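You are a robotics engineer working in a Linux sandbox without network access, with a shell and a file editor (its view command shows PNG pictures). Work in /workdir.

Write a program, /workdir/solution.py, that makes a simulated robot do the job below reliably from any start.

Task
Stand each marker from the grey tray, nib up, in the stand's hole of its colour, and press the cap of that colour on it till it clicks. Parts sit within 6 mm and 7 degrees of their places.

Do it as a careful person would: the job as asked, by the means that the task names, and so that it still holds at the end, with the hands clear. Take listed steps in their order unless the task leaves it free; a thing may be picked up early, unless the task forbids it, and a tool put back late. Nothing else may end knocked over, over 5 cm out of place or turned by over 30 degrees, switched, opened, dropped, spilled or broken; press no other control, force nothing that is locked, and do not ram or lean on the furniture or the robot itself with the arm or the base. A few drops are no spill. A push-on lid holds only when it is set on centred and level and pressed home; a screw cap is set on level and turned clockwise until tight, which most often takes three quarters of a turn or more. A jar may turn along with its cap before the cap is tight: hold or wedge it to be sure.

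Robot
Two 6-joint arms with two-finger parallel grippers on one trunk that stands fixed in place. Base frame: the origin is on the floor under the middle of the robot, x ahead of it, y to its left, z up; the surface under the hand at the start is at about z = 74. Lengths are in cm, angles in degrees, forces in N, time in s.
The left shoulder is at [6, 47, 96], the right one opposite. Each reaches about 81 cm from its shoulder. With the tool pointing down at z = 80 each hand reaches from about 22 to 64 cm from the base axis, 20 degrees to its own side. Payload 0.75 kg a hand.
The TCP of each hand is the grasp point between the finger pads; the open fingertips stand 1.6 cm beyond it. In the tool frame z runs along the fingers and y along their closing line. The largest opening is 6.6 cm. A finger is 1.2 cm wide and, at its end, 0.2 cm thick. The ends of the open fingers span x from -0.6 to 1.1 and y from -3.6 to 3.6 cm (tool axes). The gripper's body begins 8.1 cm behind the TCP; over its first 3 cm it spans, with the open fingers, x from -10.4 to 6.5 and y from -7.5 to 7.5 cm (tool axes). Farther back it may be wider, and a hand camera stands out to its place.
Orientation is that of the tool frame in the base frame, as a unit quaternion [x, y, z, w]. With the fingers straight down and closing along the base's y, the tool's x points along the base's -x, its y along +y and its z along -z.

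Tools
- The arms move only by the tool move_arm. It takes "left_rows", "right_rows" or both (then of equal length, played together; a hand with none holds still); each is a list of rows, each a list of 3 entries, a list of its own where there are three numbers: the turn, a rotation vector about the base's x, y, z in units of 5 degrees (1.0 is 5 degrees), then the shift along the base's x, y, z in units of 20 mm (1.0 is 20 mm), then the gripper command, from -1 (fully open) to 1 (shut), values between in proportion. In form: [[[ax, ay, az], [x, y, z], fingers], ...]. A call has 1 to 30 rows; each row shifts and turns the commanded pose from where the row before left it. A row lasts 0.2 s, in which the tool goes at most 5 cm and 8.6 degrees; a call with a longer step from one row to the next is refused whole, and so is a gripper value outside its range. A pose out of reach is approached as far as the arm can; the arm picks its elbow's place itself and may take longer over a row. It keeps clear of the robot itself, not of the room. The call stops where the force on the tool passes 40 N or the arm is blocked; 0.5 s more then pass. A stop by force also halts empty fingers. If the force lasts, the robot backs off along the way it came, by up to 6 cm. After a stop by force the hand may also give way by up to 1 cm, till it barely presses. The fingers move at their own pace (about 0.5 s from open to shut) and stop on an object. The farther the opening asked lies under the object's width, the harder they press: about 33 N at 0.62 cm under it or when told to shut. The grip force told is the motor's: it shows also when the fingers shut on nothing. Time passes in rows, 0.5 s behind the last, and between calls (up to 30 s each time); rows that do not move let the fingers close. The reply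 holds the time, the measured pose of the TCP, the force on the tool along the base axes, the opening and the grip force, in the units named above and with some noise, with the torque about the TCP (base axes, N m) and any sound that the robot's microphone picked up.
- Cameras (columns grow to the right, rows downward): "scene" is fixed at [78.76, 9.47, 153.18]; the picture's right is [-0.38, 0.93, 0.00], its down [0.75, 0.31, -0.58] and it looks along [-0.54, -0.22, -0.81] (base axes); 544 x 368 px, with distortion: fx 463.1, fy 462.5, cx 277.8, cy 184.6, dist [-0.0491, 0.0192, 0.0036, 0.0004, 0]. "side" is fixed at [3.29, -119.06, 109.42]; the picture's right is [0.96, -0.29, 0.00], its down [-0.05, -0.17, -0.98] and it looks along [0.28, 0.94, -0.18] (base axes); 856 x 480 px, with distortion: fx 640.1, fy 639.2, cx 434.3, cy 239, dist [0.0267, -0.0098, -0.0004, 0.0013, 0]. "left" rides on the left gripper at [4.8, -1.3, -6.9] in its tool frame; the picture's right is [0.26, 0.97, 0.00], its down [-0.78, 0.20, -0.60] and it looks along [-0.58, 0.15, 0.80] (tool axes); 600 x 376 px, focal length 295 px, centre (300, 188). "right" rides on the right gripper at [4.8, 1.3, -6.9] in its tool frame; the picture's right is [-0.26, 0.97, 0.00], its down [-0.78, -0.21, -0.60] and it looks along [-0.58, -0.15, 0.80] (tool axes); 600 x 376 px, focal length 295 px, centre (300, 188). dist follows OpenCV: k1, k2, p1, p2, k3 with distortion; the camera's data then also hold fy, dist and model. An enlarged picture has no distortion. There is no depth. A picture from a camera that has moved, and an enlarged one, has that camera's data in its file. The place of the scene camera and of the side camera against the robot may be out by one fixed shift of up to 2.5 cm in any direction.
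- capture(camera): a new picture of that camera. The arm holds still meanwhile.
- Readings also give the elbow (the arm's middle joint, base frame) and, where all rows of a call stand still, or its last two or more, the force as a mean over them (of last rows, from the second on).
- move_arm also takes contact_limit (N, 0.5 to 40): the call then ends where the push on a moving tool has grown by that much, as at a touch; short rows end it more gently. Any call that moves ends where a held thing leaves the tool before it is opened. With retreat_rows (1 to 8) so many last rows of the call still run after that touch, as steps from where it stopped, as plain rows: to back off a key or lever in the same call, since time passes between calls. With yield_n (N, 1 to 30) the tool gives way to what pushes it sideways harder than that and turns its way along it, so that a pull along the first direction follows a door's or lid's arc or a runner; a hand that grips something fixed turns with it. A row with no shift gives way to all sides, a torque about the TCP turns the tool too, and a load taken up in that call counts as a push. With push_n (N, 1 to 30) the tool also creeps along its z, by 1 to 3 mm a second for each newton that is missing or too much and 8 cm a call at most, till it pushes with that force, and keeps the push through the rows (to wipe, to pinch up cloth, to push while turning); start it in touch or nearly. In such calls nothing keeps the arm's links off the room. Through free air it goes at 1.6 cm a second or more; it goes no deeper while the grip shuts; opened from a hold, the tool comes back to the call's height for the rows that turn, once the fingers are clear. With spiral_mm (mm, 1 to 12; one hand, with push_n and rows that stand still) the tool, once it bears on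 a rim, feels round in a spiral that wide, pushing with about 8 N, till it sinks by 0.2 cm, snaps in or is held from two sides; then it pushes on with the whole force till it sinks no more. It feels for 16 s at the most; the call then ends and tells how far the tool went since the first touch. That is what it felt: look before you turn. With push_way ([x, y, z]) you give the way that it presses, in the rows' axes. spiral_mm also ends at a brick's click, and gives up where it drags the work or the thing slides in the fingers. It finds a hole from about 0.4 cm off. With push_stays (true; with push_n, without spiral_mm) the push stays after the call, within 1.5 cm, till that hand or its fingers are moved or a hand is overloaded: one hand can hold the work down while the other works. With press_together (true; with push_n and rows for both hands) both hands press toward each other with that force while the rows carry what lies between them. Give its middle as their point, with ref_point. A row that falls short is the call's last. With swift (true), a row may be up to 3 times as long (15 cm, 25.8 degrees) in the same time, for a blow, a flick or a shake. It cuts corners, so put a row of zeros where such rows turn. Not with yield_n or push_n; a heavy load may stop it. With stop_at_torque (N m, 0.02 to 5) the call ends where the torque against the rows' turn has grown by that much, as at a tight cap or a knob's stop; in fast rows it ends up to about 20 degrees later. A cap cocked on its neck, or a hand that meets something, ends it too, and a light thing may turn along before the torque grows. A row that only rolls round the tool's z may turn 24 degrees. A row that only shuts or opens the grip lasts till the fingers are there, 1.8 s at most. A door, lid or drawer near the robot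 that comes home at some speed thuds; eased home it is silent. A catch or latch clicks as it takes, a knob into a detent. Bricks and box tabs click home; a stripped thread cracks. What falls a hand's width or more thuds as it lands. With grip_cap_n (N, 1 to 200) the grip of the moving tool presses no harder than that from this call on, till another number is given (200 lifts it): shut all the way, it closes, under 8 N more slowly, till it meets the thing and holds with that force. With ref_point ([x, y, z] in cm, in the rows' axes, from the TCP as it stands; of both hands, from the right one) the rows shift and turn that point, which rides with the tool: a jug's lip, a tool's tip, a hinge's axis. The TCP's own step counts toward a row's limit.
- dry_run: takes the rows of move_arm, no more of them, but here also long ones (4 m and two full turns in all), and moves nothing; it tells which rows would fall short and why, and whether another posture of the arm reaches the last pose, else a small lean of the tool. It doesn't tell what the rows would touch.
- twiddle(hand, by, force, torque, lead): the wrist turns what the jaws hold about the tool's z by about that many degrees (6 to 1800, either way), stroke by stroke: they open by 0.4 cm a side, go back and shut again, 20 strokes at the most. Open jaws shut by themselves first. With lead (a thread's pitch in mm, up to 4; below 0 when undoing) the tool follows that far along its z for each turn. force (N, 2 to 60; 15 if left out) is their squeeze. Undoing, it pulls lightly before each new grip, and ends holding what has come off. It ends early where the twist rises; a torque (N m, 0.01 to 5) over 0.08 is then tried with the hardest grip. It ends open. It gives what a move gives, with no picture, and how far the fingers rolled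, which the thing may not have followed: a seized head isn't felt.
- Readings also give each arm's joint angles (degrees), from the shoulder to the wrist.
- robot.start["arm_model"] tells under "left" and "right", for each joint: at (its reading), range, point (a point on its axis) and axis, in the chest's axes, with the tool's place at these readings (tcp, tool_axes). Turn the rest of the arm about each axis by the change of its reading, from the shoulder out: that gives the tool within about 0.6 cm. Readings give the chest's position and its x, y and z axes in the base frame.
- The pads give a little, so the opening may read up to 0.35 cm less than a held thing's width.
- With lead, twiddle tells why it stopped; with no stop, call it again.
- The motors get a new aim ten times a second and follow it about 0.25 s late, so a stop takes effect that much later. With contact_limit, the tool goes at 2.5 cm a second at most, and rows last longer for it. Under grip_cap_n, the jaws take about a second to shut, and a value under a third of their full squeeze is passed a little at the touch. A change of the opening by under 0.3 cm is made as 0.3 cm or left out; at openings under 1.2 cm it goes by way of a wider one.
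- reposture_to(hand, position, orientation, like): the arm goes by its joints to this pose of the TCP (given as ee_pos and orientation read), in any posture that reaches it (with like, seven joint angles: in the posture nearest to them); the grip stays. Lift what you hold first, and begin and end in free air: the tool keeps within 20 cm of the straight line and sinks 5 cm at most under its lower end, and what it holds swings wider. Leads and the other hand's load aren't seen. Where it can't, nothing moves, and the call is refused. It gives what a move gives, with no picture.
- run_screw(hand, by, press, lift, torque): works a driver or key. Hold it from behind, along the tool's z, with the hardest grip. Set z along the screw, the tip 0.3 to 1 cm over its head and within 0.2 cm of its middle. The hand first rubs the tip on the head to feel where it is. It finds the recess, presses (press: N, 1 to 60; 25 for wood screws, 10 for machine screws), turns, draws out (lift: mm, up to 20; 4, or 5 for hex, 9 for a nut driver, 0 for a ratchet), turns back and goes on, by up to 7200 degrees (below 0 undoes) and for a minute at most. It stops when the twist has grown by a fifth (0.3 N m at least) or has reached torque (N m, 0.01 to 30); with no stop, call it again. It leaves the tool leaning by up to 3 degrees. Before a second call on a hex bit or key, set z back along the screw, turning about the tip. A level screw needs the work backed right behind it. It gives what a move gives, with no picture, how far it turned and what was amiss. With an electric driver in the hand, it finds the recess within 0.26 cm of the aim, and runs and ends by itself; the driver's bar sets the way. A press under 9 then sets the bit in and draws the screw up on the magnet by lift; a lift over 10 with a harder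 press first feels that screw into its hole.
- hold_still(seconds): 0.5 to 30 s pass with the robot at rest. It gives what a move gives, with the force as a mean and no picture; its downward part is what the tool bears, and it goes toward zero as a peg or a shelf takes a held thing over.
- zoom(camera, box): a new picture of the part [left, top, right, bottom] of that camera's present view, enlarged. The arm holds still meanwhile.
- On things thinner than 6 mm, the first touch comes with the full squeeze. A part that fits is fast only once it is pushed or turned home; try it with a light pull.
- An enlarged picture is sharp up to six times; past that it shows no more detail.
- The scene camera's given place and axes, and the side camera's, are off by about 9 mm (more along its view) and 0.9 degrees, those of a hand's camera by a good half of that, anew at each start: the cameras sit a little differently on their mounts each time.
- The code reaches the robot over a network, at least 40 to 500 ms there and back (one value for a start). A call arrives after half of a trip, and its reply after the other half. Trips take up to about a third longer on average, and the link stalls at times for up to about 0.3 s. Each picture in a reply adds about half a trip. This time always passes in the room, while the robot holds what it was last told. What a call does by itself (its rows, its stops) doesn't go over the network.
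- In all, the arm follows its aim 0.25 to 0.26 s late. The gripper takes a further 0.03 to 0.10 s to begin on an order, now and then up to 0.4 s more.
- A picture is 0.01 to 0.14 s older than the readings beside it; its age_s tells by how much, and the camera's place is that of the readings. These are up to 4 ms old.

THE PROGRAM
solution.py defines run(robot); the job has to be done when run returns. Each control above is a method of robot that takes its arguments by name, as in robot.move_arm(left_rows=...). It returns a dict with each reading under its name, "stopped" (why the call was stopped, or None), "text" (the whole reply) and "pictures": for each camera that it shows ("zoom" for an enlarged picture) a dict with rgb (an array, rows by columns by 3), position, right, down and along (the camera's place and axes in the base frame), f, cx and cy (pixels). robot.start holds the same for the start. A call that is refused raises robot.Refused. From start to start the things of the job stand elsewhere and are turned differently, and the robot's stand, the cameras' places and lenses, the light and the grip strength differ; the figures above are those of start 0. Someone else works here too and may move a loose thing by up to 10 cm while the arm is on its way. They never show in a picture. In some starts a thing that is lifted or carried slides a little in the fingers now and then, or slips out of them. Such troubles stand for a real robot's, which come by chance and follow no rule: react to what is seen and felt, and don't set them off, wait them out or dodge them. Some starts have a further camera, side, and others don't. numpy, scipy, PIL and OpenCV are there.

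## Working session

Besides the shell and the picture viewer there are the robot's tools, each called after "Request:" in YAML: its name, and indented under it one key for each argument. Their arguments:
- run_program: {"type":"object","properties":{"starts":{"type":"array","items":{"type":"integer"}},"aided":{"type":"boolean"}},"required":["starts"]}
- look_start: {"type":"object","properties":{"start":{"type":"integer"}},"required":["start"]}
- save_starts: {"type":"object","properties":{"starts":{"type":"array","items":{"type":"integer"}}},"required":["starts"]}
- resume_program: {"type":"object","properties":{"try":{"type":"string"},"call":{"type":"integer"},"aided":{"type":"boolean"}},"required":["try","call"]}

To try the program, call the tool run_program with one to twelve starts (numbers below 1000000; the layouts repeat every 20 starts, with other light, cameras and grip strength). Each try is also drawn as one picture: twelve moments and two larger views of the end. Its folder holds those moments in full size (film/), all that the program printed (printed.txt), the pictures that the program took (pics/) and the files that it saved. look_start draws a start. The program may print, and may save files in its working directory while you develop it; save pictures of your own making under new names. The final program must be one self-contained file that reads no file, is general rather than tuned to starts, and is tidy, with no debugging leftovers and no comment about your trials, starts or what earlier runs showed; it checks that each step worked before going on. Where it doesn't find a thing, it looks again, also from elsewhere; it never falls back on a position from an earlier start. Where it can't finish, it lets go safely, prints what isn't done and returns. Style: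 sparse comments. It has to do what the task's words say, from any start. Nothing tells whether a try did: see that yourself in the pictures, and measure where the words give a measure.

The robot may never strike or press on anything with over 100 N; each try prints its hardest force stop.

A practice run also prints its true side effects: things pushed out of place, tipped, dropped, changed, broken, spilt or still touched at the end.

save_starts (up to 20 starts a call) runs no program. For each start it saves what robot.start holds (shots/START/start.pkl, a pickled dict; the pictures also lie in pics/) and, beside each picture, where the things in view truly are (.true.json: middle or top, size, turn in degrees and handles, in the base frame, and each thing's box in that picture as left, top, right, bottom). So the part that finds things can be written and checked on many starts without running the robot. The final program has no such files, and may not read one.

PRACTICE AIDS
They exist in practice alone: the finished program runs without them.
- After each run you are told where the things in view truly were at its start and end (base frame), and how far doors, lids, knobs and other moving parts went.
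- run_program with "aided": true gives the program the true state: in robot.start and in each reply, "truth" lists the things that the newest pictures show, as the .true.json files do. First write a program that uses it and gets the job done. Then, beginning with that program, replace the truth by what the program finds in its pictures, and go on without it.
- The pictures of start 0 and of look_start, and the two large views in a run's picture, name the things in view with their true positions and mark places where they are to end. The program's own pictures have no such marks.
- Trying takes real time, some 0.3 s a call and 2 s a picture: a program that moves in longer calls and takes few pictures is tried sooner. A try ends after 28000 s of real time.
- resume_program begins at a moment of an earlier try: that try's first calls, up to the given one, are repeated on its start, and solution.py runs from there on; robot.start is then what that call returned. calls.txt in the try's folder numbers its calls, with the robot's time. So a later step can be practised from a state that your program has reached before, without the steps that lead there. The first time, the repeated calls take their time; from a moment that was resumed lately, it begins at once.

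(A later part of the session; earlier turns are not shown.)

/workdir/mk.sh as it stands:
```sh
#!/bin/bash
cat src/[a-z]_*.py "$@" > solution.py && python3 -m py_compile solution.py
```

Request:
run_program:
  starts: [100,101,102,103,104,105,106,107,108,109,110,111]
  aided: false

```text
start 100: the program ran to its end; ended at 1531 s after 632 calls; force stops 0; side effects: none; picture: runs/015_start100/film.png
truly, at the start (base frame, cm): yellow sketch marker middle [42.2, 7.5, 75.1], turned -90.0 degrees; pink sketch marker middle [42.2, -20.5, 75.1], turned -90.0 degrees; purple sketch marker middle [42.2, 16.5, 75.1], turned -90.0 degrees; orange sketch marker middle [42.2, -29.5, 75.1], turned -90.0 degrees; black whiteboard marker middle [41.5, 12.0, 75.2], turned -90.0 degrees; blue whiteboard marker middle [41.5, -34.0, 75.2], turned -90.0 degrees; red whiteboard marker middle [41.5, 21.0, 75.2], turned -90.0 degrees; green whiteboard marker middle [41.5, -25.0, 75.2], turned -90.0 degrees; black cap middle [51.3, -25.6, 75.2], turned -107.0 degrees; blue cap middle [32.0, -10.7, 74.8], turned 111.0 degrees; red cap middle [40.5, -10.5, 75.2], turned 140.0 degrees; green cap middle [51.2, 6.9, 75.2], turned 95.0 degrees; yellow cap middle [32.6, -7.3, 74.7], turned 83.0 degrees; pink cap middle [39.8, -39.3, 74.7], turned -6.0 degrees; purple cap middle [36.6, -7.3, 75.1], turned 140.0 degrees; orange cap middle [42.8, -6.1, 75.1], turned 124.0 degrees
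truly, at the end (base frame, cm): yellow sketch marker middle [47.2, 0.6, 81.5], turned -111.0 degrees; pink sketch marker middle [47.3, -4.3, 81.5], turned -78.0 degrees; purple sketch marker middle [47.4, -8.9, 81.5], turned -121.0 degrees; orange sketch marker middle [47.2, -13.7, 81.5], turned -92.0 degrees; black whiteboard marker middle [51.9, 0.7, 82.4], turned -115.0 degrees; blue whiteboard marker middle [52.0, -4.1, 82.4], turned -78.0 degrees; red whiteboard marker middle [51.9, -9.0, 82.4], turned -125.0 degrees; green whiteboard marker middle [52.0, -13.6, 82.4], turned -85.0 degrees; black cap middle [51.9, 0.7, 87.4], turned -163.0 degrees; blue cap middle [52.0, -4.1, 87.4], turned -152.0 degrees; red cap middle [51.9, -9.0, 87.4], turned -164.0 degrees; green cap middle [52.0, -13.6, 87.4], turned 173.0 degrees; yellow cap middle [47.2, 0.6, 87.4], turned -164.0 degrees; pink cap middle [47.3, -4.3, 87.4], turned 171.0 degrees; purple cap middle [47.4, -8.9, 87.4], turned -164.0 degrees; orange cap middle [47.3, -13.7, 87.4], turned -164.0 degrees
All markers stand in their holes with their caps on.

start 101: the program ran to its end; ended at 1475 s after 608 calls; force stops 0; side effects: none; picture: runs/015_start101/film.png
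truly, at the start (base frame, cm): yellow sketch marker middle [47.2, 12.5, 75.1], turned -90.0 degrees; pink sketch marker middle [47.2, -15.5, 75.1], turned -90.0 degrees; purple sketch marker middle [47.2, 21.5, 75.1], turned -90.0 degrees; orange sketch marker middle [47.2, -24.5, 75.1], turned -90.0 degrees; black whiteboard marker middle [46.5, 17.0, 75.2], turned -90.0 degrees; blue whiteboard marker middle [46.5, -29.0, 75.2], turned -90.0 degrees; red whiteboard marker middle [46.5, 26.0, 75.2], turned -90.0 degrees; green whiteboard marker middle [46.5, -20.0, 75.2], turned -90.0 degrees; black cap middle [35.3, -30.5, 74.8], turned 41.0 degrees; blue cap middle [37.4, -15.3, 74.8], turned -144.0 degrees; red cap middle [46.7, -5.0, 75.2], turned 42.0 degrees; green cap middle [40.7, 9.0, 75.2], turned 178.0 degrees; yellow cap middle [55.8, -24.6, 75.1], turned 176.0 degrees; pink cap middle [42.4, -0.5, 75.1], turned 166.0 degrees; purple cap middle [36.8, -2.8, 74.7], turned 126.0 degrees; orange cap middle [46.9, 4.3, 75.1], turned -113.0 degrees
truly, at the end (base frame, cm): yellow sketch marker middle [52.3, 5.6, 81.5], turned -107.0 degrees; pink sketch marker middle [52.2, 0.8, 81.5], turned -68.0 degrees; purple sketch marker middle [52.3, -3.9, 81.5], turned -115.0 degrees; orange sketch marker middle [52.2, -8.7, 81.5], turned -75.0 degrees; black whiteboard marker middle [56.9, 5.6, 82.4], turned -104.0 degrees; blue whiteboard marker middle [57.0, 0.9, 82.4], turned -74.0 degrees; red whiteboard marker middle [56.9, -4.0, 82.4], turned -112.0 degrees; green whiteboard marker middle [57.0, -8.7, 82.4], turned -73.0 degrees; black cap middle [56.9, 5.6, 87.4], turned -155.0 degrees; blue cap middle [57.0, 0.9, 87.4], turned -163.0 degrees; red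 cap middle [56.9, -4.0, 87.4], turned -110.0 degrees; green cap middle [57.0, -8.7, 87.4], turned 158.0 degrees; yellow cap middle [52.3, 5.6, 87.4], turned -148.0 degrees; pink cap middle [52.2, 0.8, 87.4], turned 169.0 degrees; purple cap middle [52.3, -3.9, 87.4], turned -167.0 degrees; orange cap middle [52.2, -8.7, 87.4], turned 166.0 degrees
All markers stand in their holes with their caps on.

start 102: the program ran to its end; ended at 1774 s after 823 calls; force stops 0; side effects: none; picture: runs/015_start102/film.png
truly, at the start (base frame, cm): yellow sketch marker middle [47.2, 7.5, 75.1], turned -90.0 degrees; pink sketch marker middle [47.2, -20.5, 75.1], turned -90.0 degrees; purple sketch marker middle [47.2, 16.5, 75.1], turned -90.0 degrees; orange sketch marker middle [47.2, -29.5, 75.1], turned -90.0 degrees; black whiteboard marker middle [46.5, 12.0, 75.2], turned -90.0 degrees; blue whiteboard marker middle [46.5, -34.0, 75.2], turned -90.0 degrees; red whiteboard marker middle [46.5, 21.0, 75.2], turned -90.0 degrees; green whiteboard marker middle [46.5, -25.0, 75.2], turned -90.0 degrees; black cap middle [36.8, -14.0, 74.8], turned -129.0 degrees; blue cap middle [42.5, -10.0, 75.2], turned 40.0 degrees; red cap middle [41.3, -17.5, 75.2], turned 91.0 degrees; green cap middle [37.4, -30.9, 74.8], turned -99.0 degrees; yellow cap middle [45.6, -15.5, 75.1], turned 160.0 degrees; pink cap middle [46.1, -5.8, 75.1], turned 50.0 degrees; purple cap middle [55.8, -21.5, 75.1], turned -17.0 degrees; orange cap middle [37.6, 2.9, 74.7], turned -101.0 degrees
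truly, at the end (base frame, cm): yellow sketch marker middle [55.7, 5.1, 81.5], turned -106.0 degrees; pink sketch marker middle [55.4, 0.1, 81.5], turned -77.0 degrees; purple sketch marker middle [55.2, -4.5, 81.5], turned -117.0 degrees; orange sketch marker middle [55.0, -9.4, 81.5], turned -84.0 degrees; black whiteboard marker middle [60.3, 4.8, 82.4], turned -138.0 degrees; blue whiteboard marker middle [60.1, 0.1, 82.4], turned -70.0 degrees; red whiteboard marker middle [59.9, -4.6, 82.4], turned -119.0 degrees; green whiteboard marker middle [59.7, -9.7, 82.4], turned -70.0 degrees; black cap middle [60.4, 4.7, 87.4], turned -146.0 degrees; blue cap middle [60.1, 0.1, 87.4], turned -154.0 degrees; red cap middle [59.9, -4.6, 87.4], turned -159.0 degrees; green cap middle [59.8, -9.9, 87.4], turned -163.0 degrees; yellow cap middle [55.8, 5.0, 87.4], turned -111.0 degrees; pink cap middle [55.5, 0.2, 87.4], turned -163.0 degrees; purple cap middle [55.2, -4.5, 87.4], turned -164.0 degrees; orange cap middle [55.0, -9.4, 87.4], turned -166.0 degrees
the yellow cap is not where it was
the yellow cap does not click
All markers stand in their holes with their caps on.

start 103: the program ran to its end; ended at 1238 s after 551 calls; force stops 0; side effects: none; picture: runs/015_start103/film.png
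truly, at the start (base frame, cm): yellow sketch marker middle [45.2, 7.7, 75.1], turned -102.0 degrees; pink sketch marker middle [39.4, -19.7, 75.1], turned -102.0 degrees; purple sketch marker middle [47.0, 16.5, 75.1], turned -102.0 degrees; orange sketch marker middle [37.5, -28.5, 75.1], turned -102.0 degrees; black whiteboard marker middle [45.4, 12.2, 75.2], turned -102.0 degrees; blue whiteboard marker middle [35.9, -32.8, 75.2], turned -102.0 degrees; red whiteboard marker middle [47.3, 21.0, 75.2], turned -102.0 degrees; green whiteboard marker middle [37.7, -24.0, 75.2], turned -102.0 degrees; black cap middle [35.0, -7.8, 75.2], turned -75.0 degrees; blue cap middle [38.4, 5.3, 75.2], turned -170.0 degrees; red cap middle [32.8, -1.6, 74.8], turned 157.0 degrees; green cap middle [34.3, 21.3, 74.8], turned -173.0 degrees; yellow cap middle [31.8, 5.4, 74.7], turned 42.0 degrees; pink cap middle [38.8, -1.6, 75.1], turned 89.0 degrees; purple cap middle [45.8, -24.8, 75.1], turned -30.0 degrees; orange cap middle [32.6, 12.5, 74.7], turned -71.0 degrees
truly, at the end (base frame, cm): yellow sketch marker middle [49.1, 0.0, 81.5], turned -119.0 degrees; pink sketch marker middle [48.0, -4.6, 81.5], turned -83.0 degrees; purple sketch marker middle [47.1, -9.3, 81.5], turned -127.0 degrees; orange sketch marker middle [46.0, -14.0, 81.5], turned -87.0 degrees; black whiteboard marker middle [53.7, -1.0, 82.4], turned -154.0 degrees; blue whiteboard marker middle [52.7, -5.6, 82.4], turned -85.0 degrees; red whiteboard marker middle [51.6, -10.4, 82.4], turned -124.0 degrees; green whiteboard marker middle [50.5, -15.1, 82.4], turned -83.0 degrees; black cap middle [53.7, -1.0, 87.4], turned -178.0 degrees; blue cap middle [52.7, -5.6, 87.4], turned 155.0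 degrees; red cap middle [51.6, -10.4, 87.4], turned -142.0 degrees; green cap middle [50.5, -15.1, 87.4], turned 149.0 degrees; yellow cap middle [49.2, -0.1, 87.4], turned 165.0 degrees; pink cap middle [48.1, -4.6, 87.4], turned 156.0 degrees; purple cap middle [47.2, -9.3, 87.4], turned -163.0 degrees; orange cap middle [46.0, -14.0, 87.4], turned 146.0 degrees
All markers stand in their holes with their caps on.

start 104: the program ran to its end; ended at 1484 s after 638 calls; force stops 0; side effects: none; picture: runs/015_start104/film.png
truly, at the start (base frame, cm): yellow sketch marker middle [47.2, 12.5, 75.1], turned -90.0 degrees; pink sketch marker middle [47.2, -15.5, 75.1], turned -90.0 degrees; purple sketch marker middle [47.2, 21.5, 75.1], turned -90.0 degrees; orange sketch marker middle [47.2, -24.5, 75.1], turned -90.0 degrees; black whiteboard marker middle [46.5, 17.0, 75.2], turned -90.0 degrees; blue whiteboard marker middle [46.5, -29.0, 75.2], turned -90.0 degrees; red whiteboard marker middle [46.5, 26.0, 75.2], turned -90.0 degrees; green whiteboard marker middle [46.5, -20.0, 75.2], turned -90.0 degrees; black cap middle [36.8, 25.8, 74.8], turned -110.0 degrees; blue cap middle [44.7, 31.3, 74.8], turned 162.0 degrees; red cap middle [37.2, -21.5, 74.8], turned 77.0 degrees; green cap middle [42.9, 9.5, 75.2], turned 68.0 degrees; yellow cap middle [47.0, -7.9, 75.1], turned 104.0 degrees; pink cap middle [36.5, 1.2, 74.7], turned 8.0 degrees; purple cap middle [54.9, 16.7, 75.1], turned -64.0 degrees; orange cap middle [42.4, -12.1, 75.1], turned 39.0 degrees
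truly, at the end (base frame, cm): yellow sketch marker middle [52.3, 5.6, 81.5], turned -103.0 degrees; pink sketch marker middle [52.2, 0.9, 81.5], turned -64.0 degrees; purple sketch marker middle [52.2, -3.8, 81.5], turned -113.0 degrees; orange sketch marker middle [52.2, -8.6, 81.5], turned -78.0 degrees; black whiteboard marker middle [56.9, 5.7, 82.4], turned -106.0 degrees; blue whiteboard marker middle [57.0, 0.9, 82.4], turned -76.0 degrees; red whiteboard marker middle [56.9, -3.9, 82.4], turned -113.0 degrees; green whiteboard marker middle [56.9, -8.7, 82.4], turned -74.0 degrees; black cap middle [56.9, 5.7, 87.4], turned 172.0 degrees; blue cap middle [57.0, 0.9, 87.4], turned 153.0 degrees; red cap middle [56.9, -3.9, 87.4], turned -164.0 degrees; green cap middle [56.9, -8.7, 87.4], turned 155.0 degrees; yellow cap middle [52.3, 5.6, 87.4], turned -155.0 degrees; pink cap middle [52.2, 1.0, 87.4], turned 113.0 degrees; purple cap middle [52.3, -3.8, 87.4], turned -171.0 degrees; orange cap middle [52.3, -8.6, 87.4], turned -164.0 degrees
All markers stand in their holes with their caps on.

start 105: the program ran to its end; ended at 1353 s after 623 calls; force stops 0; side effects: none; picture: runs/015_start105/film.png
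truly, at the start (base frame, cm): yellow sketch marker middle [37.2, 7.5, 75.1], turned -90.0 degrees; pink sketch marker middle [37.2, -20.5, 75.1], turned -90.0 degrees; purple sketch marker middle [37.2, 16.5, 75.1], turned -90.0 degrees; orange sketch marker middle [37.2, -29.5, 75.1], turned -90.0 degrees; black whiteboard marker middle [36.5, 12.0, 75.2], turned -90.0 degrees; blue whiteboard marker middle [36.5, -34.0, 75.2], turned -90.0 degrees; red whiteboard marker middle [36.5, 21.0, 75.2], turned -90.0 degrees; green whiteboard marker middle [36.5, -25.0, 75.2], turned -90.0 degrees; black cap middle [34.3, -16.8, 75.2], turned -175.0 degrees; blue cap middle [27.3, 3.0, 74.8], turned -178.0 degrees; red cap middle [26.9, -36.4, 74.8], turned -58.0 degrees; green cap middle [27.5, -9.3, 74.8], turned 88.0 degrees; yellow cap middle [46.0, -18.3, 75.1], turned 7.0 degrees; pink cap middle [27.3, 6.3, 74.7], turned 88.0 degrees; purple cap middle [29.1, 26.2, 74.7], turned -179.0 degrees; orange cap middle [46.3, -23.4, 75.1], turned 38.0 degrees
truly, at the end (base frame, cm): yellow sketch marker middle [42.4, 0.7, 81.5], turned -113.0 degrees; pink sketch marker middle [42.3, -4.1, 81.5], turned -78.0 degrees; purple sketch marker middle [42.3, -9.0, 81.5], turned -124.0 degrees; orange sketch marker middle [42.5, -13.8, 81.5], turned -87.0 degrees; black whiteboard marker middle [47.0, 0.8, 82.4], turned -105.0 degrees; blue whiteboard marker middle [46.9, -4.1, 82.4], turned -75.0 degrees; red whiteboard marker middle [47.0, -8.9, 82.4], turned -128.0 degrees; green whiteboard marker middle [47.0, -13.7, 82.4], turned -85.0 degrees; black cap middle [47.0, 0.8, 87.4], turned -165.0 degrees; blue cap middle [46.9, -4.1, 87.4], turned 124.0 degrees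; red cap middle [47.0, -8.9, 87.4], turned -175.0 degrees; green cap middle [47.0, -13.7, 87.4], turned -167.0 degrees; yellow cap middle [42.5, 0.6, 87.4], turned -165.0 degrees; pink cap middle [42.3, -4.1, 87.4], turned 166.0 degrees; purple cap middle [42.3, -9.0, 87.4], turned 135.0 degrees; orange cap middle [42.5, -13.8, 87.4], turned 166.0 degrees
All markers stand in their holes with their caps on.

start 106: the program ran to its end; ended at 1496 s after 683 calls; force stops 0; side effects: none; picture: runs/015_start106/film.png
truly, at the start (base frame, cm): yellow sketch marker middle [47.2, 7.5, 75.1], turned -90.0 degrees; pink sketch marker middle [47.2, -20.5, 75.1], turned -90.0 degrees; purple sketch marker middle [47.2, 16.5, 75.1], turned -90.0 degrees; orange sketch marker middle [47.2, -29.5, 75.1], turned -90.0 degrees; black whiteboard marker middle [46.5, 12.0, 75.2], turned -90.0 degrees; blue whiteboard marker middle [46.5, -34.0, 75.2], turned -90.0 degrees; red whiteboard marker middle [46.5, 21.0, 75.2], turned -90.0 degrees; green whiteboard marker middle [46.5, -25.0, 75.2], turned -90.0 degrees; black cap middle [46.5, 3.6, 75.2], turned -130.0 degrees; blue cap middle [56.1, 6.6, 75.2], turned -159.0 degrees; red cap middle [36.9, -2.6, 74.8], turned 70.0 degrees; green cap middle [36.0, 17.2, 74.8], turned 20.0 degrees; yellow cap middle [42.1, -12.9, 75.1], turned 132.0 degrees; pink cap middle [37.7, -10.8, 74.7], turned -95.0 degrees; purple cap middle [42.7, 4.6, 75.1], turned 77.0 degrees; orange cap middle [56.1, -18.7, 75.1], turned 125.0 degrees
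truly, at the end (base frame, cm): yellow sketch marker middle [52.4, 0.7, 81.5], turned -123.0 degrees; pink sketch marker middle [52.4, -4.2, 81.5], turned -74.0 degrees; purple sketch marker middle [52.4, -8.8, 81.5], turned -132.0 degrees; orange sketch marker middle [52.5, -13.7, 81.5], turned -86.0 degrees; black whiteboard marker middle [57.0, 0.6, 82.4], turned -114.0 degrees; blue whiteboard marker middle [57.0, -4.1, 82.4], turned -73.0 degrees; red whiteboard marker middle [57.1, -8.9, 82.4], turned -125.0 degrees; green whiteboard marker middle [57.0, -13.8, 82.4], turned -74.0 degrees; black cap middle [57.0, 0.6, 87.4], turned -163.0 degrees; blue cap middle [57.0, -4.1, 87.4], turned 158.0 degrees; red cap middle [57.1, -8.9, 87.4], turned -166.0 degrees; green cap middle [57.0, -13.8, 87.4], turned -170.0 degrees; yellow cap middle [52.4, 0.7, 87.4], turned -162.0 degrees; pink cap middle [52.5, -4.2, 87.4], turned -166.0 degrees; purple cap middle [52.4, -8.8, 87.4], turned 154.0 degrees; orange cap middle [52.5, -13.7, 87.4], turned -147.0 degrees
All markers stand in their holes with their caps on.

start 107: the program ran to its end; ended at 2187 s after 907 calls; force stops 0; side effects: none; picture: runs/015_start107/film.png
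truly, at the start (base frame, cm): yellow sketch marker middle [42.2, 22.5, 75.1], turned -90.0 degrees; pink sketch marker middle [42.2, -5.5, 75.1], turned -90.0 degrees; purple sketch marker middle [42.2, 31.5, 75.1], turned -90.0 degrees; orange sketch marker middle [42.2, -14.5, 75.1], turned -90.0 degrees; black whiteboard marker middle [41.5, 27.0, 75.2], turned -90.0 degrees; blue whiteboard marker middle [41.5, -19.0, 75.2], turned -90.0 degrees; red whiteboard marker middle [41.5, 36.0, 75.2], turned -90.0 degrees; green whiteboard marker middle [41.5, -10.0, 75.2], turned -90.0 degrees; black cap middle [31.9, -15.8, 74.8], turned 72.0 degrees; blue cap middle [39.9, 17.1, 75.2], turned -154.0 degrees; red cap middle [32.2, -20.0, 74.8], turned 81.0 degrees; green cap middle [49.8, 26.2, 75.2], turned -86.0 degrees; yellow cap middle [32.6, -10.1, 74.7], turned 83.0 degrees; pink cap middle [38.7, 3.0, 75.1], turned 85.0 degrees; purple cap middle [40.9, 9.8, 75.1], turned 155.0 degrees; orange cap middle [49.9, 37.8, 75.1], turned -27.0 degrees
truly, at the end (base frame, cm): yellow sketch marker middle [47.5, 15.5, 81.5], turned -94.0 degrees; pink sketch marker middle [47.4, 10.8, 81.5], turned -68.0 degrees; purple sketch marker middle [47.5, 6.0, 81.5], turned -111.0 degrees; orange sketch marker middle [47.4, 1.3, 81.5], turned -75.0 degrees; black whiteboard marker middle [52.1, 15.5, 82.4], turned -95.0 degrees; blue whiteboard marker middle [52.0, 10.8, 82.4], turned -65.0 degrees; red whiteboard marker middle [52.0, 6.1, 82.4], turned -101.0 degrees; green whiteboard marker middle [52.1, 1.3, 82.4], turned -26.0 degrees; black cap middle [52.1, 15.5, 87.4], turned -137.0 degrees; blue cap middle [52.0, 10.8, 87.4], turned 165.0 degrees; red cap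 middle [52.0, 6.1, 87.4], turned -147.0 degrees; green cap middle [52.1, 1.3, 87.4], turned 167.0 degrees; yellow cap middle [47.5, 15.5, 87.4], turned 168.0 degrees; pink cap middle [47.4, 10.8, 87.4], turned 175.0 degrees; purple cap middle [47.5, 6.0, 87.4], turned -142.0 degrees; orange cap middle [47.4, 1.3, 87.4], turned 170.0 degrees
the black cap is not where it was
no steady view of the purple cap
the fingers missed the purple cap
the fingers missed the purple cap
All markers stand in their holes with their caps on.

start 108: the program ran to its end; ended at 1575 s after 693 calls; force stops 0; side effects: none; picture: runs/015_start108/film.png
truly, at the start (base frame, cm): yellow sketch marker middle [42.2, 7.5, 75.1], turned -90.0 degrees; pink sketch marker middle [42.2, -20.5, 75.1], turned -90.0 degrees; purple sketch marker middle [42.2, 16.5, 75.1], turned -90.0 degrees; orange sketch marker middle [42.2, -29.5, 75.1], turned -90.0 degrees; black whiteboard marker middle [41.5, 12.0, 75.2], turned -90.0 degrees; blue whiteboard marker middle [41.5, -34.0, 75.2], turned -90.0 degrees; red whiteboard marker middle [41.5, 21.0, 75.2], turned -90.0 degrees; green whiteboard marker middle [41.5, -25.0, 75.2], turned -90.0 degrees; black cap middle [36.4, -7.7, 75.2], turned -5.0 degrees; blue cap middle [51.2, 9.6, 75.2], turned 15.0 degrees; red cap middle [37.0, 4.1, 75.2], turned 26.0 degrees; green cap middle [40.2, -7.5, 75.2], turned -12.0 degrees; yellow cap middle [32.1, -7.0, 74.7], turned 93.0 degrees; pink cap middle [51.4, -21.9, 75.1], turned -163.0 degrees; purple cap middle [32.0, -15.2, 74.7], turned 115.0 degrees; orange cap middle [32.3, 15.7, 74.7], turned -106.0 degrees
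truly, at the end (base frame, cm): yellow sketch marker middle [47.4, 0.4, 81.5], turned -117.0 degrees; pink sketch marker middle [47.4, -4.3, 81.5], turned -72.0 degrees; purple sketch marker middle [47.6, -9.2, 81.5], turned -121.0 degrees; orange sketch marker middle [47.5, -14.0, 81.5], turned -83.0 degrees; black whiteboard marker middle [52.1, 0.5, 82.4], turned -112.0 degrees; blue whiteboard marker middle [52.1, -4.3, 82.4], turned -96.0 degrees; red whiteboard marker middle [52.2, -9.2, 82.4], turned -124.0 degrees; green whiteboard marker middle [52.2, -14.0, 82.4], turned -84.0 degrees; black cap middle [52.1, 0.5, 87.4], turned 172.0 degrees; blue cap middle [52.1, -4.3, 87.4], turned -157.0 degrees; red cap middle [52.2, -9.2, 87.4], turned 114.0 degrees; green cap middle [52.2, -14.0, 87.4], turned -177.0 degrees; yellow cap middle [47.4, 0.4, 87.4], turned 177.0 degrees; pink cap middle [47.4, -4.3, 87.4], turned -146.0 degrees; purple cap middle [47.6, -9.2, 87.4], turned -167.0 degrees; orange cap middle [47.5, -13.9, 87.4], turned 139.0 degrees
the blue marker does not go in
All markers stand in their holes with their caps on.

start 109: the program ran to its end; ended at 1400 s after 580 calls; force stops 0; side effects: none; picture: runs/015_start109/film.png
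truly, at the start (base frame, cm): yellow sketch marker middle [37.2, 12.5, 75.1], turned -90.0 degrees; pink sketch marker middle [37.2, -15.5, 75.1], turned -90.0 degrees; purple sketch marker middle [37.2, 21.5, 75.1], turned -90.0 degrees; orange sketch marker middle [37.2, -24.5, 75.1], turned -90.0 degrees; black whiteboard marker middle [36.5, 17.0, 75.2], turned -90.0 degrees; blue whiteboard marker middle [36.5, -29.0, 75.2], turned -90.0 degrees; red whiteboard marker middle [36.5, 26.0, 75.2], turned -90.0 degrees; green whiteboard marker middle [36.5, -20.0, 75.2], turned -90.0 degrees; black cap middle [36.0, -4.0, 76.1], turned 90.0 degrees; blue cap middle [27.5, 1.3, 74.8], turned 88.0 degrees; red cap middle [31.1, -10.7, 75.2], turned 20.0 degrees; green cap middle [35.0, 4.1, 75.2], turned 95.0 degrees; yellow cap middle [46.1, 13.4, 75.1], turned -134.0 degrees; pink cap middle [45.9, 16.7, 75.1], turned -111.0 degrees; purple cap middle [37.2, -12.1, 75.1], turned 54.0 degrees; orange cap middle [30.3, 7.5, 75.1], turned -120.0 degrees
truly, at the end (base frame, cm): yellow sketch marker middle [42.2, 5.8, 81.5], turned -104.0 degrees; pink sketch marker middle [42.4, 1.0, 81.5], turned -75.0 degrees; purple sketch marker middle [42.3, -3.9, 81.5], turned -106.0 degrees; orange sketch marker middle [42.2, -8.6, 81.5], turned -75.0 degrees; black whiteboard marker middle [46.9, 5.7, 82.4], turned -104.0 degrees; blue whiteboard marker middle [46.9, 1.0, 82.4], turned -75.0 degrees; red whiteboard marker middle [46.9, -3.8, 82.4], turned -114.0 degrees; green whiteboard marker middle [47.0, -8.7, 82.4], turned -75.0 degrees; black cap middle [46.9, 5.7, 87.4], turned 90.0 degrees; blue cap middle [46.9, 1.0, 87.4], turned -159.0 degrees; red cap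 middle [46.9, -3.8, 87.4], turned -177.0 degrees; green cap middle [47.0, -8.7, 87.4], turned 155.0 degrees; yellow cap middle [42.2, 5.8, 87.4], turned 117.0 degrees; pink cap middle [42.4, 1.0, 87.4], turned 165.0 degrees; purple cap middle [42.4, -3.9, 87.4], turned -166.0 degrees; orange cap middle [42.2, -8.5, 87.4], turned 166.0 degrees
All markers stand in their holes with their caps on.

start 110: the program ran to its end; ended at 2494 s after 1111 calls; force stops 0; side effects: none; picture: runs/015_start110/film.png
truly, at the start (base frame, cm): yellow sketch marker middle [39.4, 14.7, 75.2], turned -78.0 degrees; pink sketch marker middle [45.2, -12.7, 75.2], turned -78.0 degrees; purple sketch marker middle [37.5, 23.5, 75.2], turned -78.0 degrees; orange sketch marker middle [47.0, -21.5, 75.2], turned -78.0 degrees; black whiteboard marker middle [37.7, 19.0, 75.3], turned -78.0 degrees; blue whiteboard marker middle [47.3, -26.0, 75.3], turned -78.0 degrees; red whiteboard marker middle [35.8, 27.8, 75.2], turned -78.0 degrees; green whiteboard marker middle [45.4, -17.2, 75.3], turned -78.0 degrees; black cap middle [32.9, -20.0, 74.8], turned 71.0 degrees; blue cap middle [39.2, -0.6, 75.2], turned -63.0 degrees; red cap middle [36.3, -6.6, 75.2], turned -98.0 degrees; green cap middle [51.5, 35.3, 74.8], turned 173.0 degrees; yellow cap middle [40.7, -26.8, 75.2], turned 122.0 degrees; pink cap middle [35.7, 8.9, 75.1], turned -56.0 degrees; purple cap middle [33.0, 10.8, 75.1], turned -126.0 degrees; orange cap middle [39.9, 35.6, 74.7], turned 53.0 degrees
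truly, at the end (base frame, cm): yellow sketch marker middle [41.8, 15.5, 75.2], turned -78.0 degrees; pink sketch marker middle [47.0, 4.8, 81.6], turned -52.0 degrees; purple sketch marker middle [47.9, 0.1, 81.6], turned -101.0 degrees; orange sketch marker middle [48.8, -4.6, 81.7], turned -11.0 degrees; black whiteboard marker middle [50.6, 10.4, 82.5], turned -101.0 degrees; blue whiteboard marker middle [51.6, 5.7, 82.5], turned -79.0 degrees; red whiteboard marker middle [52.4, 1.1, 82.6], turned -102.0 degrees; green whiteboard marker middle [53.4, -3.7, 82.6], turned -75.0 degrees; black cap middle [50.6, 10.4, 87.6], turned -150.0 degrees; blue cap middle [51.5, 5.7, 87.6], turned -42.0 degrees; red cap middle [52.4, 1.1, 87.6], turned -137.0 degrees; green cap middle [53.4, -3.7, 87.6], turned 160.0 degrees; yellow cap middle [40.4, -26.3, 75.2], turned -170.0 degrees; pink cap middle [47.0, 4.8, 87.5], turned -142.0 degrees; purple cap middle [47.8, 0.1, 87.5], turned -153.0 degrees; orange cap middle [48.8, -4.5, 87.5], turned 168.0 degrees
the fingers missed the blue cap
the fingers missed the purple cap
the fingers missed the purple cap
the fingers missed the yellow marker
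the fingers missed the yellow marker
the fingers missed the yellow marker
the fingers missed the yellow marker
the fingers missed the yellow marker
the fingers missed the yellow marker
the fingers missed the yellow marker
the fingers missed the yellow marker
the fingers missed the yellow marker
Not done: yellow marker, yellow cap

start 111: the program ran to its end; ended at 1482 s after 598 calls; force stops 0; side effects: none; picture: runs/015_start111/film.png
truly, at the start (base frame, cm): yellow sketch marker middle [42.2, 7.5, 75.1], turned -90.0 degrees; pink sketch marker middle [42.2, -20.5, 75.1], turned -90.0 degrees; purple sketch marker middle [42.2, 16.5, 75.1], turned -90.0 degrees; orange sketch marker middle [42.2, -29.5, 75.1], turned -90.0 degrees; black whiteboard marker middle [41.5, 12.0, 75.2], turned -90.0 degrees; blue whiteboard marker middle [41.5, -34.0, 75.2], turned -90.0 degrees; red whiteboard marker middle [41.5, 21.0, 75.2], turned -90.0 degrees; green whiteboard marker middle [41.5, -25.0, 75.2], turned -90.0 degrees; black cap middle [41.5, -15.3, 75.2], turned -132.0 degrees; blue cap middle [32.3, -27.3, 74.8], turned -175.0 degrees; red cap middle [37.4, -2.4, 75.2], turned 158.0 degrees; green cap middle [32.3, -4.8, 74.8], turned -81.0 degrees; yellow cap middle [31.7, 1.2, 74.7], turned 52.0 degrees; pink cap middle [32.5, -20.5, 74.7], turned -82.0 degrees; purple cap middle [31.3, -14.1, 74.7], turned 77.0 degrees; orange cap middle [50.8, 18.3, 75.1], turned 75.0 degrees
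truly, at the end (base frame, cm): yellow sketch marker middle [47.3, 0.9, 81.5], turned -115.0 degrees; pink sketch marker middle [47.2, -4.1, 81.5], turned -74.0 degrees; purple sketch marker middle [47.2, -8.8, 81.5], turned -124.0 degrees; orange sketch marker middle [47.3, -13.6, 81.5], turned -81.0 degrees; black whiteboard marker middle [51.9, 0.7, 82.4], turned -114.0 degrees; blue whiteboard marker middle [51.9, -4.0, 82.4], turned -71.0 degrees; red whiteboard marker middle [51.9, -8.8, 82.4], turned -127.0 degrees; green whiteboard marker middle [51.9, -13.7, 82.4], turned -75.0 degrees; black cap middle [51.9, 0.7, 87.4], turned -165.0 degrees; blue cap middle [51.9, -4.0, 87.4], turned -140.0 degrees; red cap middle [51.9, -8.8, 87.4], turned -151.0 degrees; green cap middle [51.9, -13.7, 87.4], turned -166.0 degrees; yellow cap middle [47.3, 0.8, 87.4], turned 169.0 degrees; pink cap middle [47.3, -4.1, 87.4], turned -162.0 degrees; purple cap middle [47.3, -8.8, 87.4], turned -167.0 degrees; orange cap middle [47.3, -13.6, 87.4], turned 154.0 degrees
All markers stand in their holes with their caps on.
```

View /workdir/runs/015_start110/film.png

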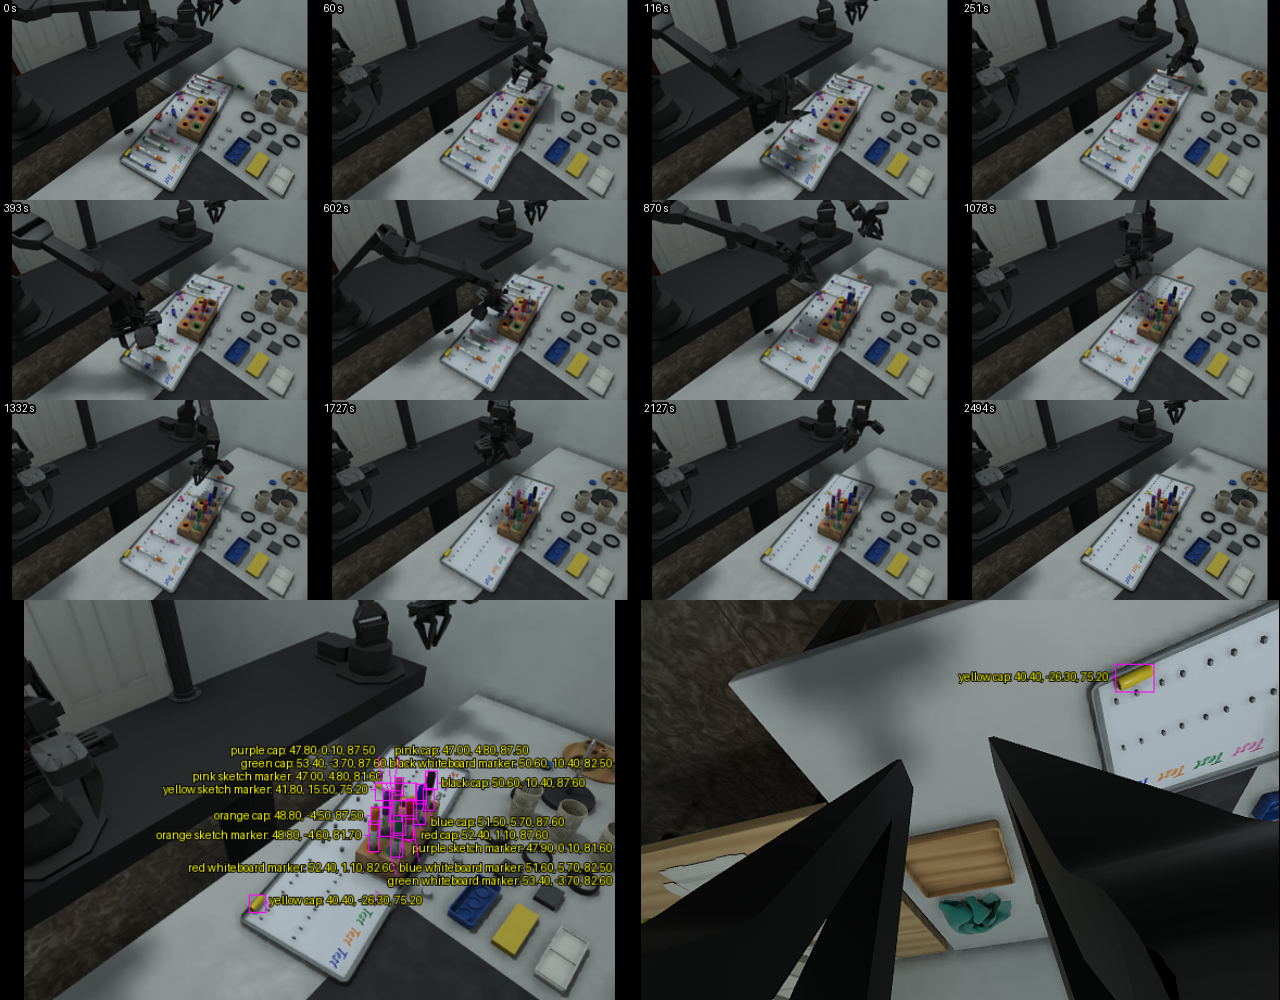

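View /workdir/runs/015_start102/film.png

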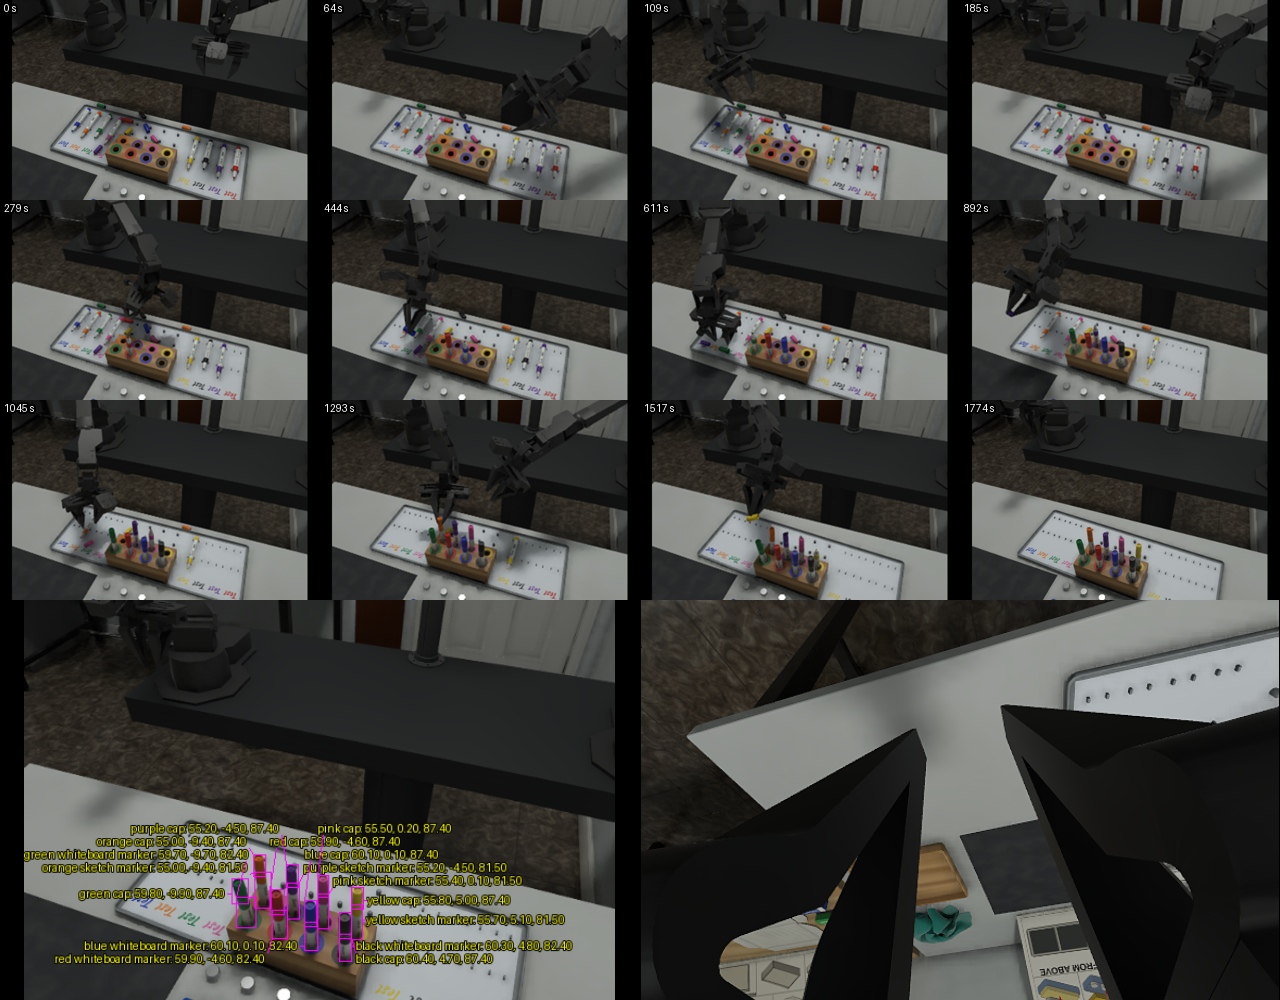

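```bash
cd /workdir; ./mk.sh dev/hook.py; ls runs/015_start110 runs/015_start110/pics | head -20; ls runs/015_start110/pics | wc -l; cat runs/015_start110/printed.txt | head -30
```

```text
runs/015_start110:
calls.txt
film
film.png
pics
printed.txt
solution.py

runs/015_start110/pics:
000_left.json
000_left.png
000_right.json
000_right.png
000_scene.json
000_scene.png
000_side.json
000_side.png
005_left.json
005_left.png
008_left.json
672
the fingers missed the blue cap
the fingers missed the purple cap
the fingers missed the purple cap
the fingers missed the yellow marker
the fingers missed the yellow marker
the fingers missed the yellow marker
the fingers missed the yellow marker
the fingers missed the yellow marker
the fingers missed the yellow marker
the fingers missed the yellow marker
the fingers missed the yellow marker
the fingers missed the yellow marker
Not done: yellow marker, yellow cap
```

Request:
run_program:
  starts: [110,102,107,108]
  aided: true

```text
start 110: the program ran to its end; ended at 1583 s after 660 calls; force stops 0; side effects: none; picture: runs/016_start110/film.png
truly, at the start (base frame, cm): yellow sketch marker middle [39.4, 14.7, 75.2], turned -78.0 degrees; pink sketch marker middle [45.2, -12.7, 75.2], turned -78.0 degrees; purple sketch marker middle [37.5, 23.5, 75.2], turned -78.0 degrees; orange sketch marker middle [47.0, -21.5, 75.2], turned -78.0 degrees; black whiteboard marker middle [37.7, 19.0, 75.3], turned -78.0 degrees; blue whiteboard marker middle [47.3, -26.0, 75.3], turned -78.0 degrees; red whiteboard marker middle [35.8, 27.8, 75.2], turned -78.0 degrees; green whiteboard marker middle [45.4, -17.2, 75.3], turned -78.0 degrees; black cap middle [32.9, -20.0, 74.8], turned 71.0 degrees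; blue cap middle [39.2, -0.6, 75.2], turned -63.0 degrees; red cap middle [36.3, -6.6, 75.2], turned -98.0 degrees; green cap middle [51.5, 35.3, 74.8], turned 173.0 degrees; yellow cap middle [40.7, -26.8, 75.2], turned 122.0 degrees; pink cap middle [35.7, 8.9, 75.1], turned -56.0 degrees; purple cap middle [33.0, 10.8, 75.1], turned -126.0 degrees; orange cap middle [39.9, 35.6, 74.7], turned 53.0 degrees
truly, at the end (base frame, cm): yellow sketch marker middle [45.5, 9.0, 81.6], turned -169.0 degrees; pink sketch marker middle [46.4, 4.3, 81.6], turned -57.0 degrees; purple sketch marker middle [47.7, -0.4, 81.6], turned -102.0 degrees; orange sketch marker middle [48.7, -5.1, 81.7], turned -5.0 degrees; black whiteboard marker middle [50.1, 10.0, 82.5], turned -108.0 degrees; blue whiteboard marker middle [51.1, 5.3, 82.5], turned -69.0 degrees; red whiteboard marker middle [52.1, 0.6, 82.6], turned -99.0 degrees; green whiteboard marker middle [53.2, -4.1, 82.6], turned -87.0 degrees; black cap middle [50.0, 10.0, 87.6], turned -154.0 degrees; blue cap middle [51.1, 5.3, 87.6], turned -5.0 degrees; red cap middle [52.0, 0.6, 87.6], turned -134.0 degrees; green cap middle [53.2, -4.1, 87.6], turned 165.0 degrees; yellow cap middle [45.5, 8.9, 87.5], turned -179.0 degrees; pink cap middle [46.4, 4.3, 87.5], turned -8.0 degrees; purple cap middle [47.7, -0.4, 87.5], turned -120.0 degrees; orange cap middle [48.6, -5.0, 87.5], turned 166.0 degrees
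[171] the blue cap is not where it was
[565] the yellow marker is not where it was
[660] All markers stand in their holes with their caps on.

start 102: the program ran to its end; ended at 1705 s after 784 calls; force stops 0; side effects: none; picture: runs/016_start102/film.png
truly, at the start (base frame, cm): yellow sketch marker middle [47.2, 7.5, 75.1], turned -90.0 degrees; pink sketch marker middle [47.2, -20.5, 75.1], turned -90.0 degrees; purple sketch marker middle [47.2, 16.5, 75.1], turned -90.0 degrees; orange sketch marker middle [47.2, -29.5, 75.1], turned -90.0 degrees; black whiteboard marker middle [46.5, 12.0, 75.2], turned -90.0 degrees; blue whiteboard marker middle [46.5, -34.0, 75.2], turned -90.0 degrees; red whiteboard marker middle [46.5, 21.0, 75.2], turned -90.0 degrees; green whiteboard marker middle [46.5, -25.0, 75.2], turned -90.0 degrees; black cap middle [36.8, -14.0, 74.8], turned -129.0 degrees; blue cap middle [42.5, -10.0, 75.2], turned 40.0 degrees; red cap middle [41.3, -17.5, 75.2], turned 91.0 degrees; green cap middle [37.4, -30.9, 74.8], turned -99.0 degrees; yellow cap middle [45.6, -15.5, 75.1], turned 160.0 degrees; pink cap middle [46.1, -5.8, 75.1], turned 50.0 degrees; purple cap middle [55.8, -21.5, 75.1], turned -17.0 degrees; orange cap middle [37.6, 2.9, 74.7], turned -101.0 degrees
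truly, at the end (base frame, cm): yellow sketch marker middle [52.2, 0.6, 81.5], turned -108.0 degrees; pink sketch marker middle [52.3, -4.2, 81.5], turned -79.0 degrees; purple sketch marker middle [52.2, -9.1, 81.5], turned -130.0 degrees; orange sketch marker middle [52.2, -13.9, 81.5], turned -88.0 degrees; black whiteboard marker middle [56.8, 0.6, 82.4], turned -144.0 degrees; blue whiteboard marker middle [56.8, -4.3, 82.4], turned -76.0 degrees; red whiteboard marker middle [56.9, -9.1, 82.4], turned -127.0 degrees; green whiteboard marker middle [56.9, -13.9, 82.4], turned -74.0 degrees; black cap middle [56.8, 0.6, 87.4], turned -158.0 degrees; blue cap middle [56.8, -4.3, 87.4], turned -165.0 degrees; red cap middle [56.9, -9.1, 87.4], turned -165.0 degrees; green cap middle [56.9, -13.9, 87.4], turned -168.0 degrees; yellow cap middle [52.2, 0.6, 87.4], turned -146.0 degrees; pink cap middle [52.3, -4.2, 87.4], turned -163.0 degrees; purple cap middle [52.2, -9.1, 87.4], turned -164.0 degrees; orange cap middle [52.3, -13.8, 87.4], turned -120.0 degrees
[545] the orange cap is not where it was
[578] the orange cap was not found
[611] the orange cap was not found
[678] the fingers missed the yellow cap
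[784] All markers stand in their holes with their caps on.

start 107: the program ran to its end; ended at 1747 s after 723 calls; force stops 0; side effects: none; picture: runs/016_start107/film.png
truly, at the start (base frame, cm): yellow sketch marker middle [42.2, 22.5, 75.1], turned -90.0 degrees; pink sketch marker middle [42.2, -5.5, 75.1], turned -90.0 degrees; purple sketch marker middle [42.2, 31.5, 75.1], turned -90.0 degrees; orange sketch marker middle [42.2, -14.5, 75.1], turned -90.0 degrees; black whiteboard marker middle [41.5, 27.0, 75.2], turned -90.0 degrees; blue whiteboard marker middle [41.5, -19.0, 75.2], turned -90.0 degrees; red whiteboard marker middle [41.5, 36.0, 75.2], turned -90.0 degrees; green whiteboard marker middle [41.5, -10.0, 75.2], turned -90.0 degrees; black cap middle [31.9, -15.8, 74.8], turned 72.0 degrees; blue cap middle [39.9, 17.1, 75.2], turned -154.0 degrees; red cap middle [32.2, -20.0, 74.8], turned 81.0 degrees; green cap middle [49.8, 26.2, 75.2], turned -86.0 degrees; yellow cap middle [32.6, -10.1, 74.7], turned 83.0 degrees; pink cap middle [38.7, 3.0, 75.1], turned 85.0 degrees; purple cap middle [40.9, 9.8, 75.1], turned 155.0 degrees; orange cap middle [49.9, 37.8, 75.1], turned -27.0 degrees
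truly, at the end (base frame, cm): yellow sketch marker middle [47.4, 15.6, 81.5], turned -92.0 degrees; pink sketch marker middle [47.4, 10.7, 81.5], turned -61.0 degrees; purple sketch marker middle [47.4, 6.0, 81.5], turned -107.0 degrees; orange sketch marker middle [47.5, 1.3, 81.5], turned -71.0 degrees; black whiteboard marker middle [52.0, 15.7, 82.4], turned -96.0 degrees; blue whiteboard marker middle [52.0, 11.0, 82.4], turned -62.0 degrees; red whiteboard marker middle [52.1, 6.2, 82.4], turned -104.0 degrees; green whiteboard marker middle [52.1, 1.3, 82.4], turned -29.0 degrees; black cap middle [52.0, 15.7, 87.4], turned 164.0 degrees; blue cap middle [52.0, 10.9, 87.4], turned 166.0 degrees; red cap middle [52.1, 6.2, 87.4], turned -144.0 degrees; green cap middle [52.1, 1.3, 87.4], turned 163.0 degrees; yellow cap middle [47.4, 15.6, 87.4], turned 143.0 degrees; pink cap middle [47.4, 10.8, 87.4], turned -177.0 degrees; purple cap middle [47.4, 6.0, 87.4], turned -143.0 degrees; orange cap middle [47.5, 1.3, 87.4], turned 136.0 degrees
[402] the fingers missed the purple cap
[723] All markers stand in their holes with their caps on.

start 108: the program ran to its end; ended at 1361 s after 600 calls; force stops 0; side effects: none; picture: runs/016_start108/film.png
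truly, at the start (base frame, cm): yellow sketch marker middle [42.2, 7.5, 75.1], turned -90.0 degrees; pink sketch marker middle [42.2, -20.5, 75.1], turned -90.0 degrees; purple sketch marker middle [42.2, 16.5, 75.1], turned -90.0 degrees; orange sketch marker middle [42.2, -29.5, 75.1], turned -90.0 degrees; black whiteboard marker middle [41.5, 12.0, 75.2], turned -90.0 degrees; blue whiteboard marker middle [41.5, -34.0, 75.2], turned -90.0 degrees; red whiteboard marker middle [41.5, 21.0, 75.2], turned -90.0 degrees; green whiteboard marker middle [41.5, -25.0, 75.2], turned -90.0 degrees; black cap middle [36.4, -7.7, 75.2], turned -5.0 degrees; blue cap middle [51.2, 9.6, 75.2], turned 15.0 degrees; red cap middle [37.0, 4.1, 75.2], turned 26.0 degrees; green cap middle [40.2, -7.5, 75.2], turned -12.0 degrees; yellow cap middle [32.1, -7.0, 74.7], turned 93.0 degrees; pink cap middle [51.4, -21.9, 75.1], turned -163.0 degrees; purple cap middle [32.0, -15.2, 74.7], turned 115.0 degrees; orange cap middle [32.3, 15.7, 74.7], turned -106.0 degrees
truly, at the end (base frame, cm): yellow sketch marker middle [47.8, 0.3, 81.5], turned -117.0 degrees; pink sketch marker middle [47.8, -4.5, 81.5], turned -75.0 degrees; purple sketch marker middle [47.9, -9.4, 81.5], turned -127.0 degrees; orange sketch marker middle [48.0, -14.0, 81.5], turned -86.0 degrees; black whiteboard marker middle [52.6, 0.3, 82.4], turned -112.0 degrees; blue whiteboard marker middle [52.5, -4.5, 82.4], turned -72.0 degrees; red whiteboard marker middle [52.5, -9.3, 82.4], turned -120.0 degrees; green whiteboard marker middle [52.7, -14.1, 82.4], turned -80.0 degrees; black cap middle [52.6, 0.3, 87.4], turned 173.0 degrees; blue cap middle [52.5, -4.5, 87.4], turned 170.0 degrees; red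 cap middle [52.5, -9.3, 87.4], turned 116.0 degrees; green cap middle [52.7, -14.1, 87.4], turned -167.0 degrees; yellow cap middle [47.8, 0.3, 87.4], turned 165.0 degrees; pink cap middle [47.8, -4.5, 87.4], turned -144.0 degrees; purple cap middle [48.0, -9.5, 87.4], turned -166.0 degrees; orange cap middle [48.0, -14.0, 87.4], turned 157.0 degrees
[600] All markers stand in their holes with their caps on.
```

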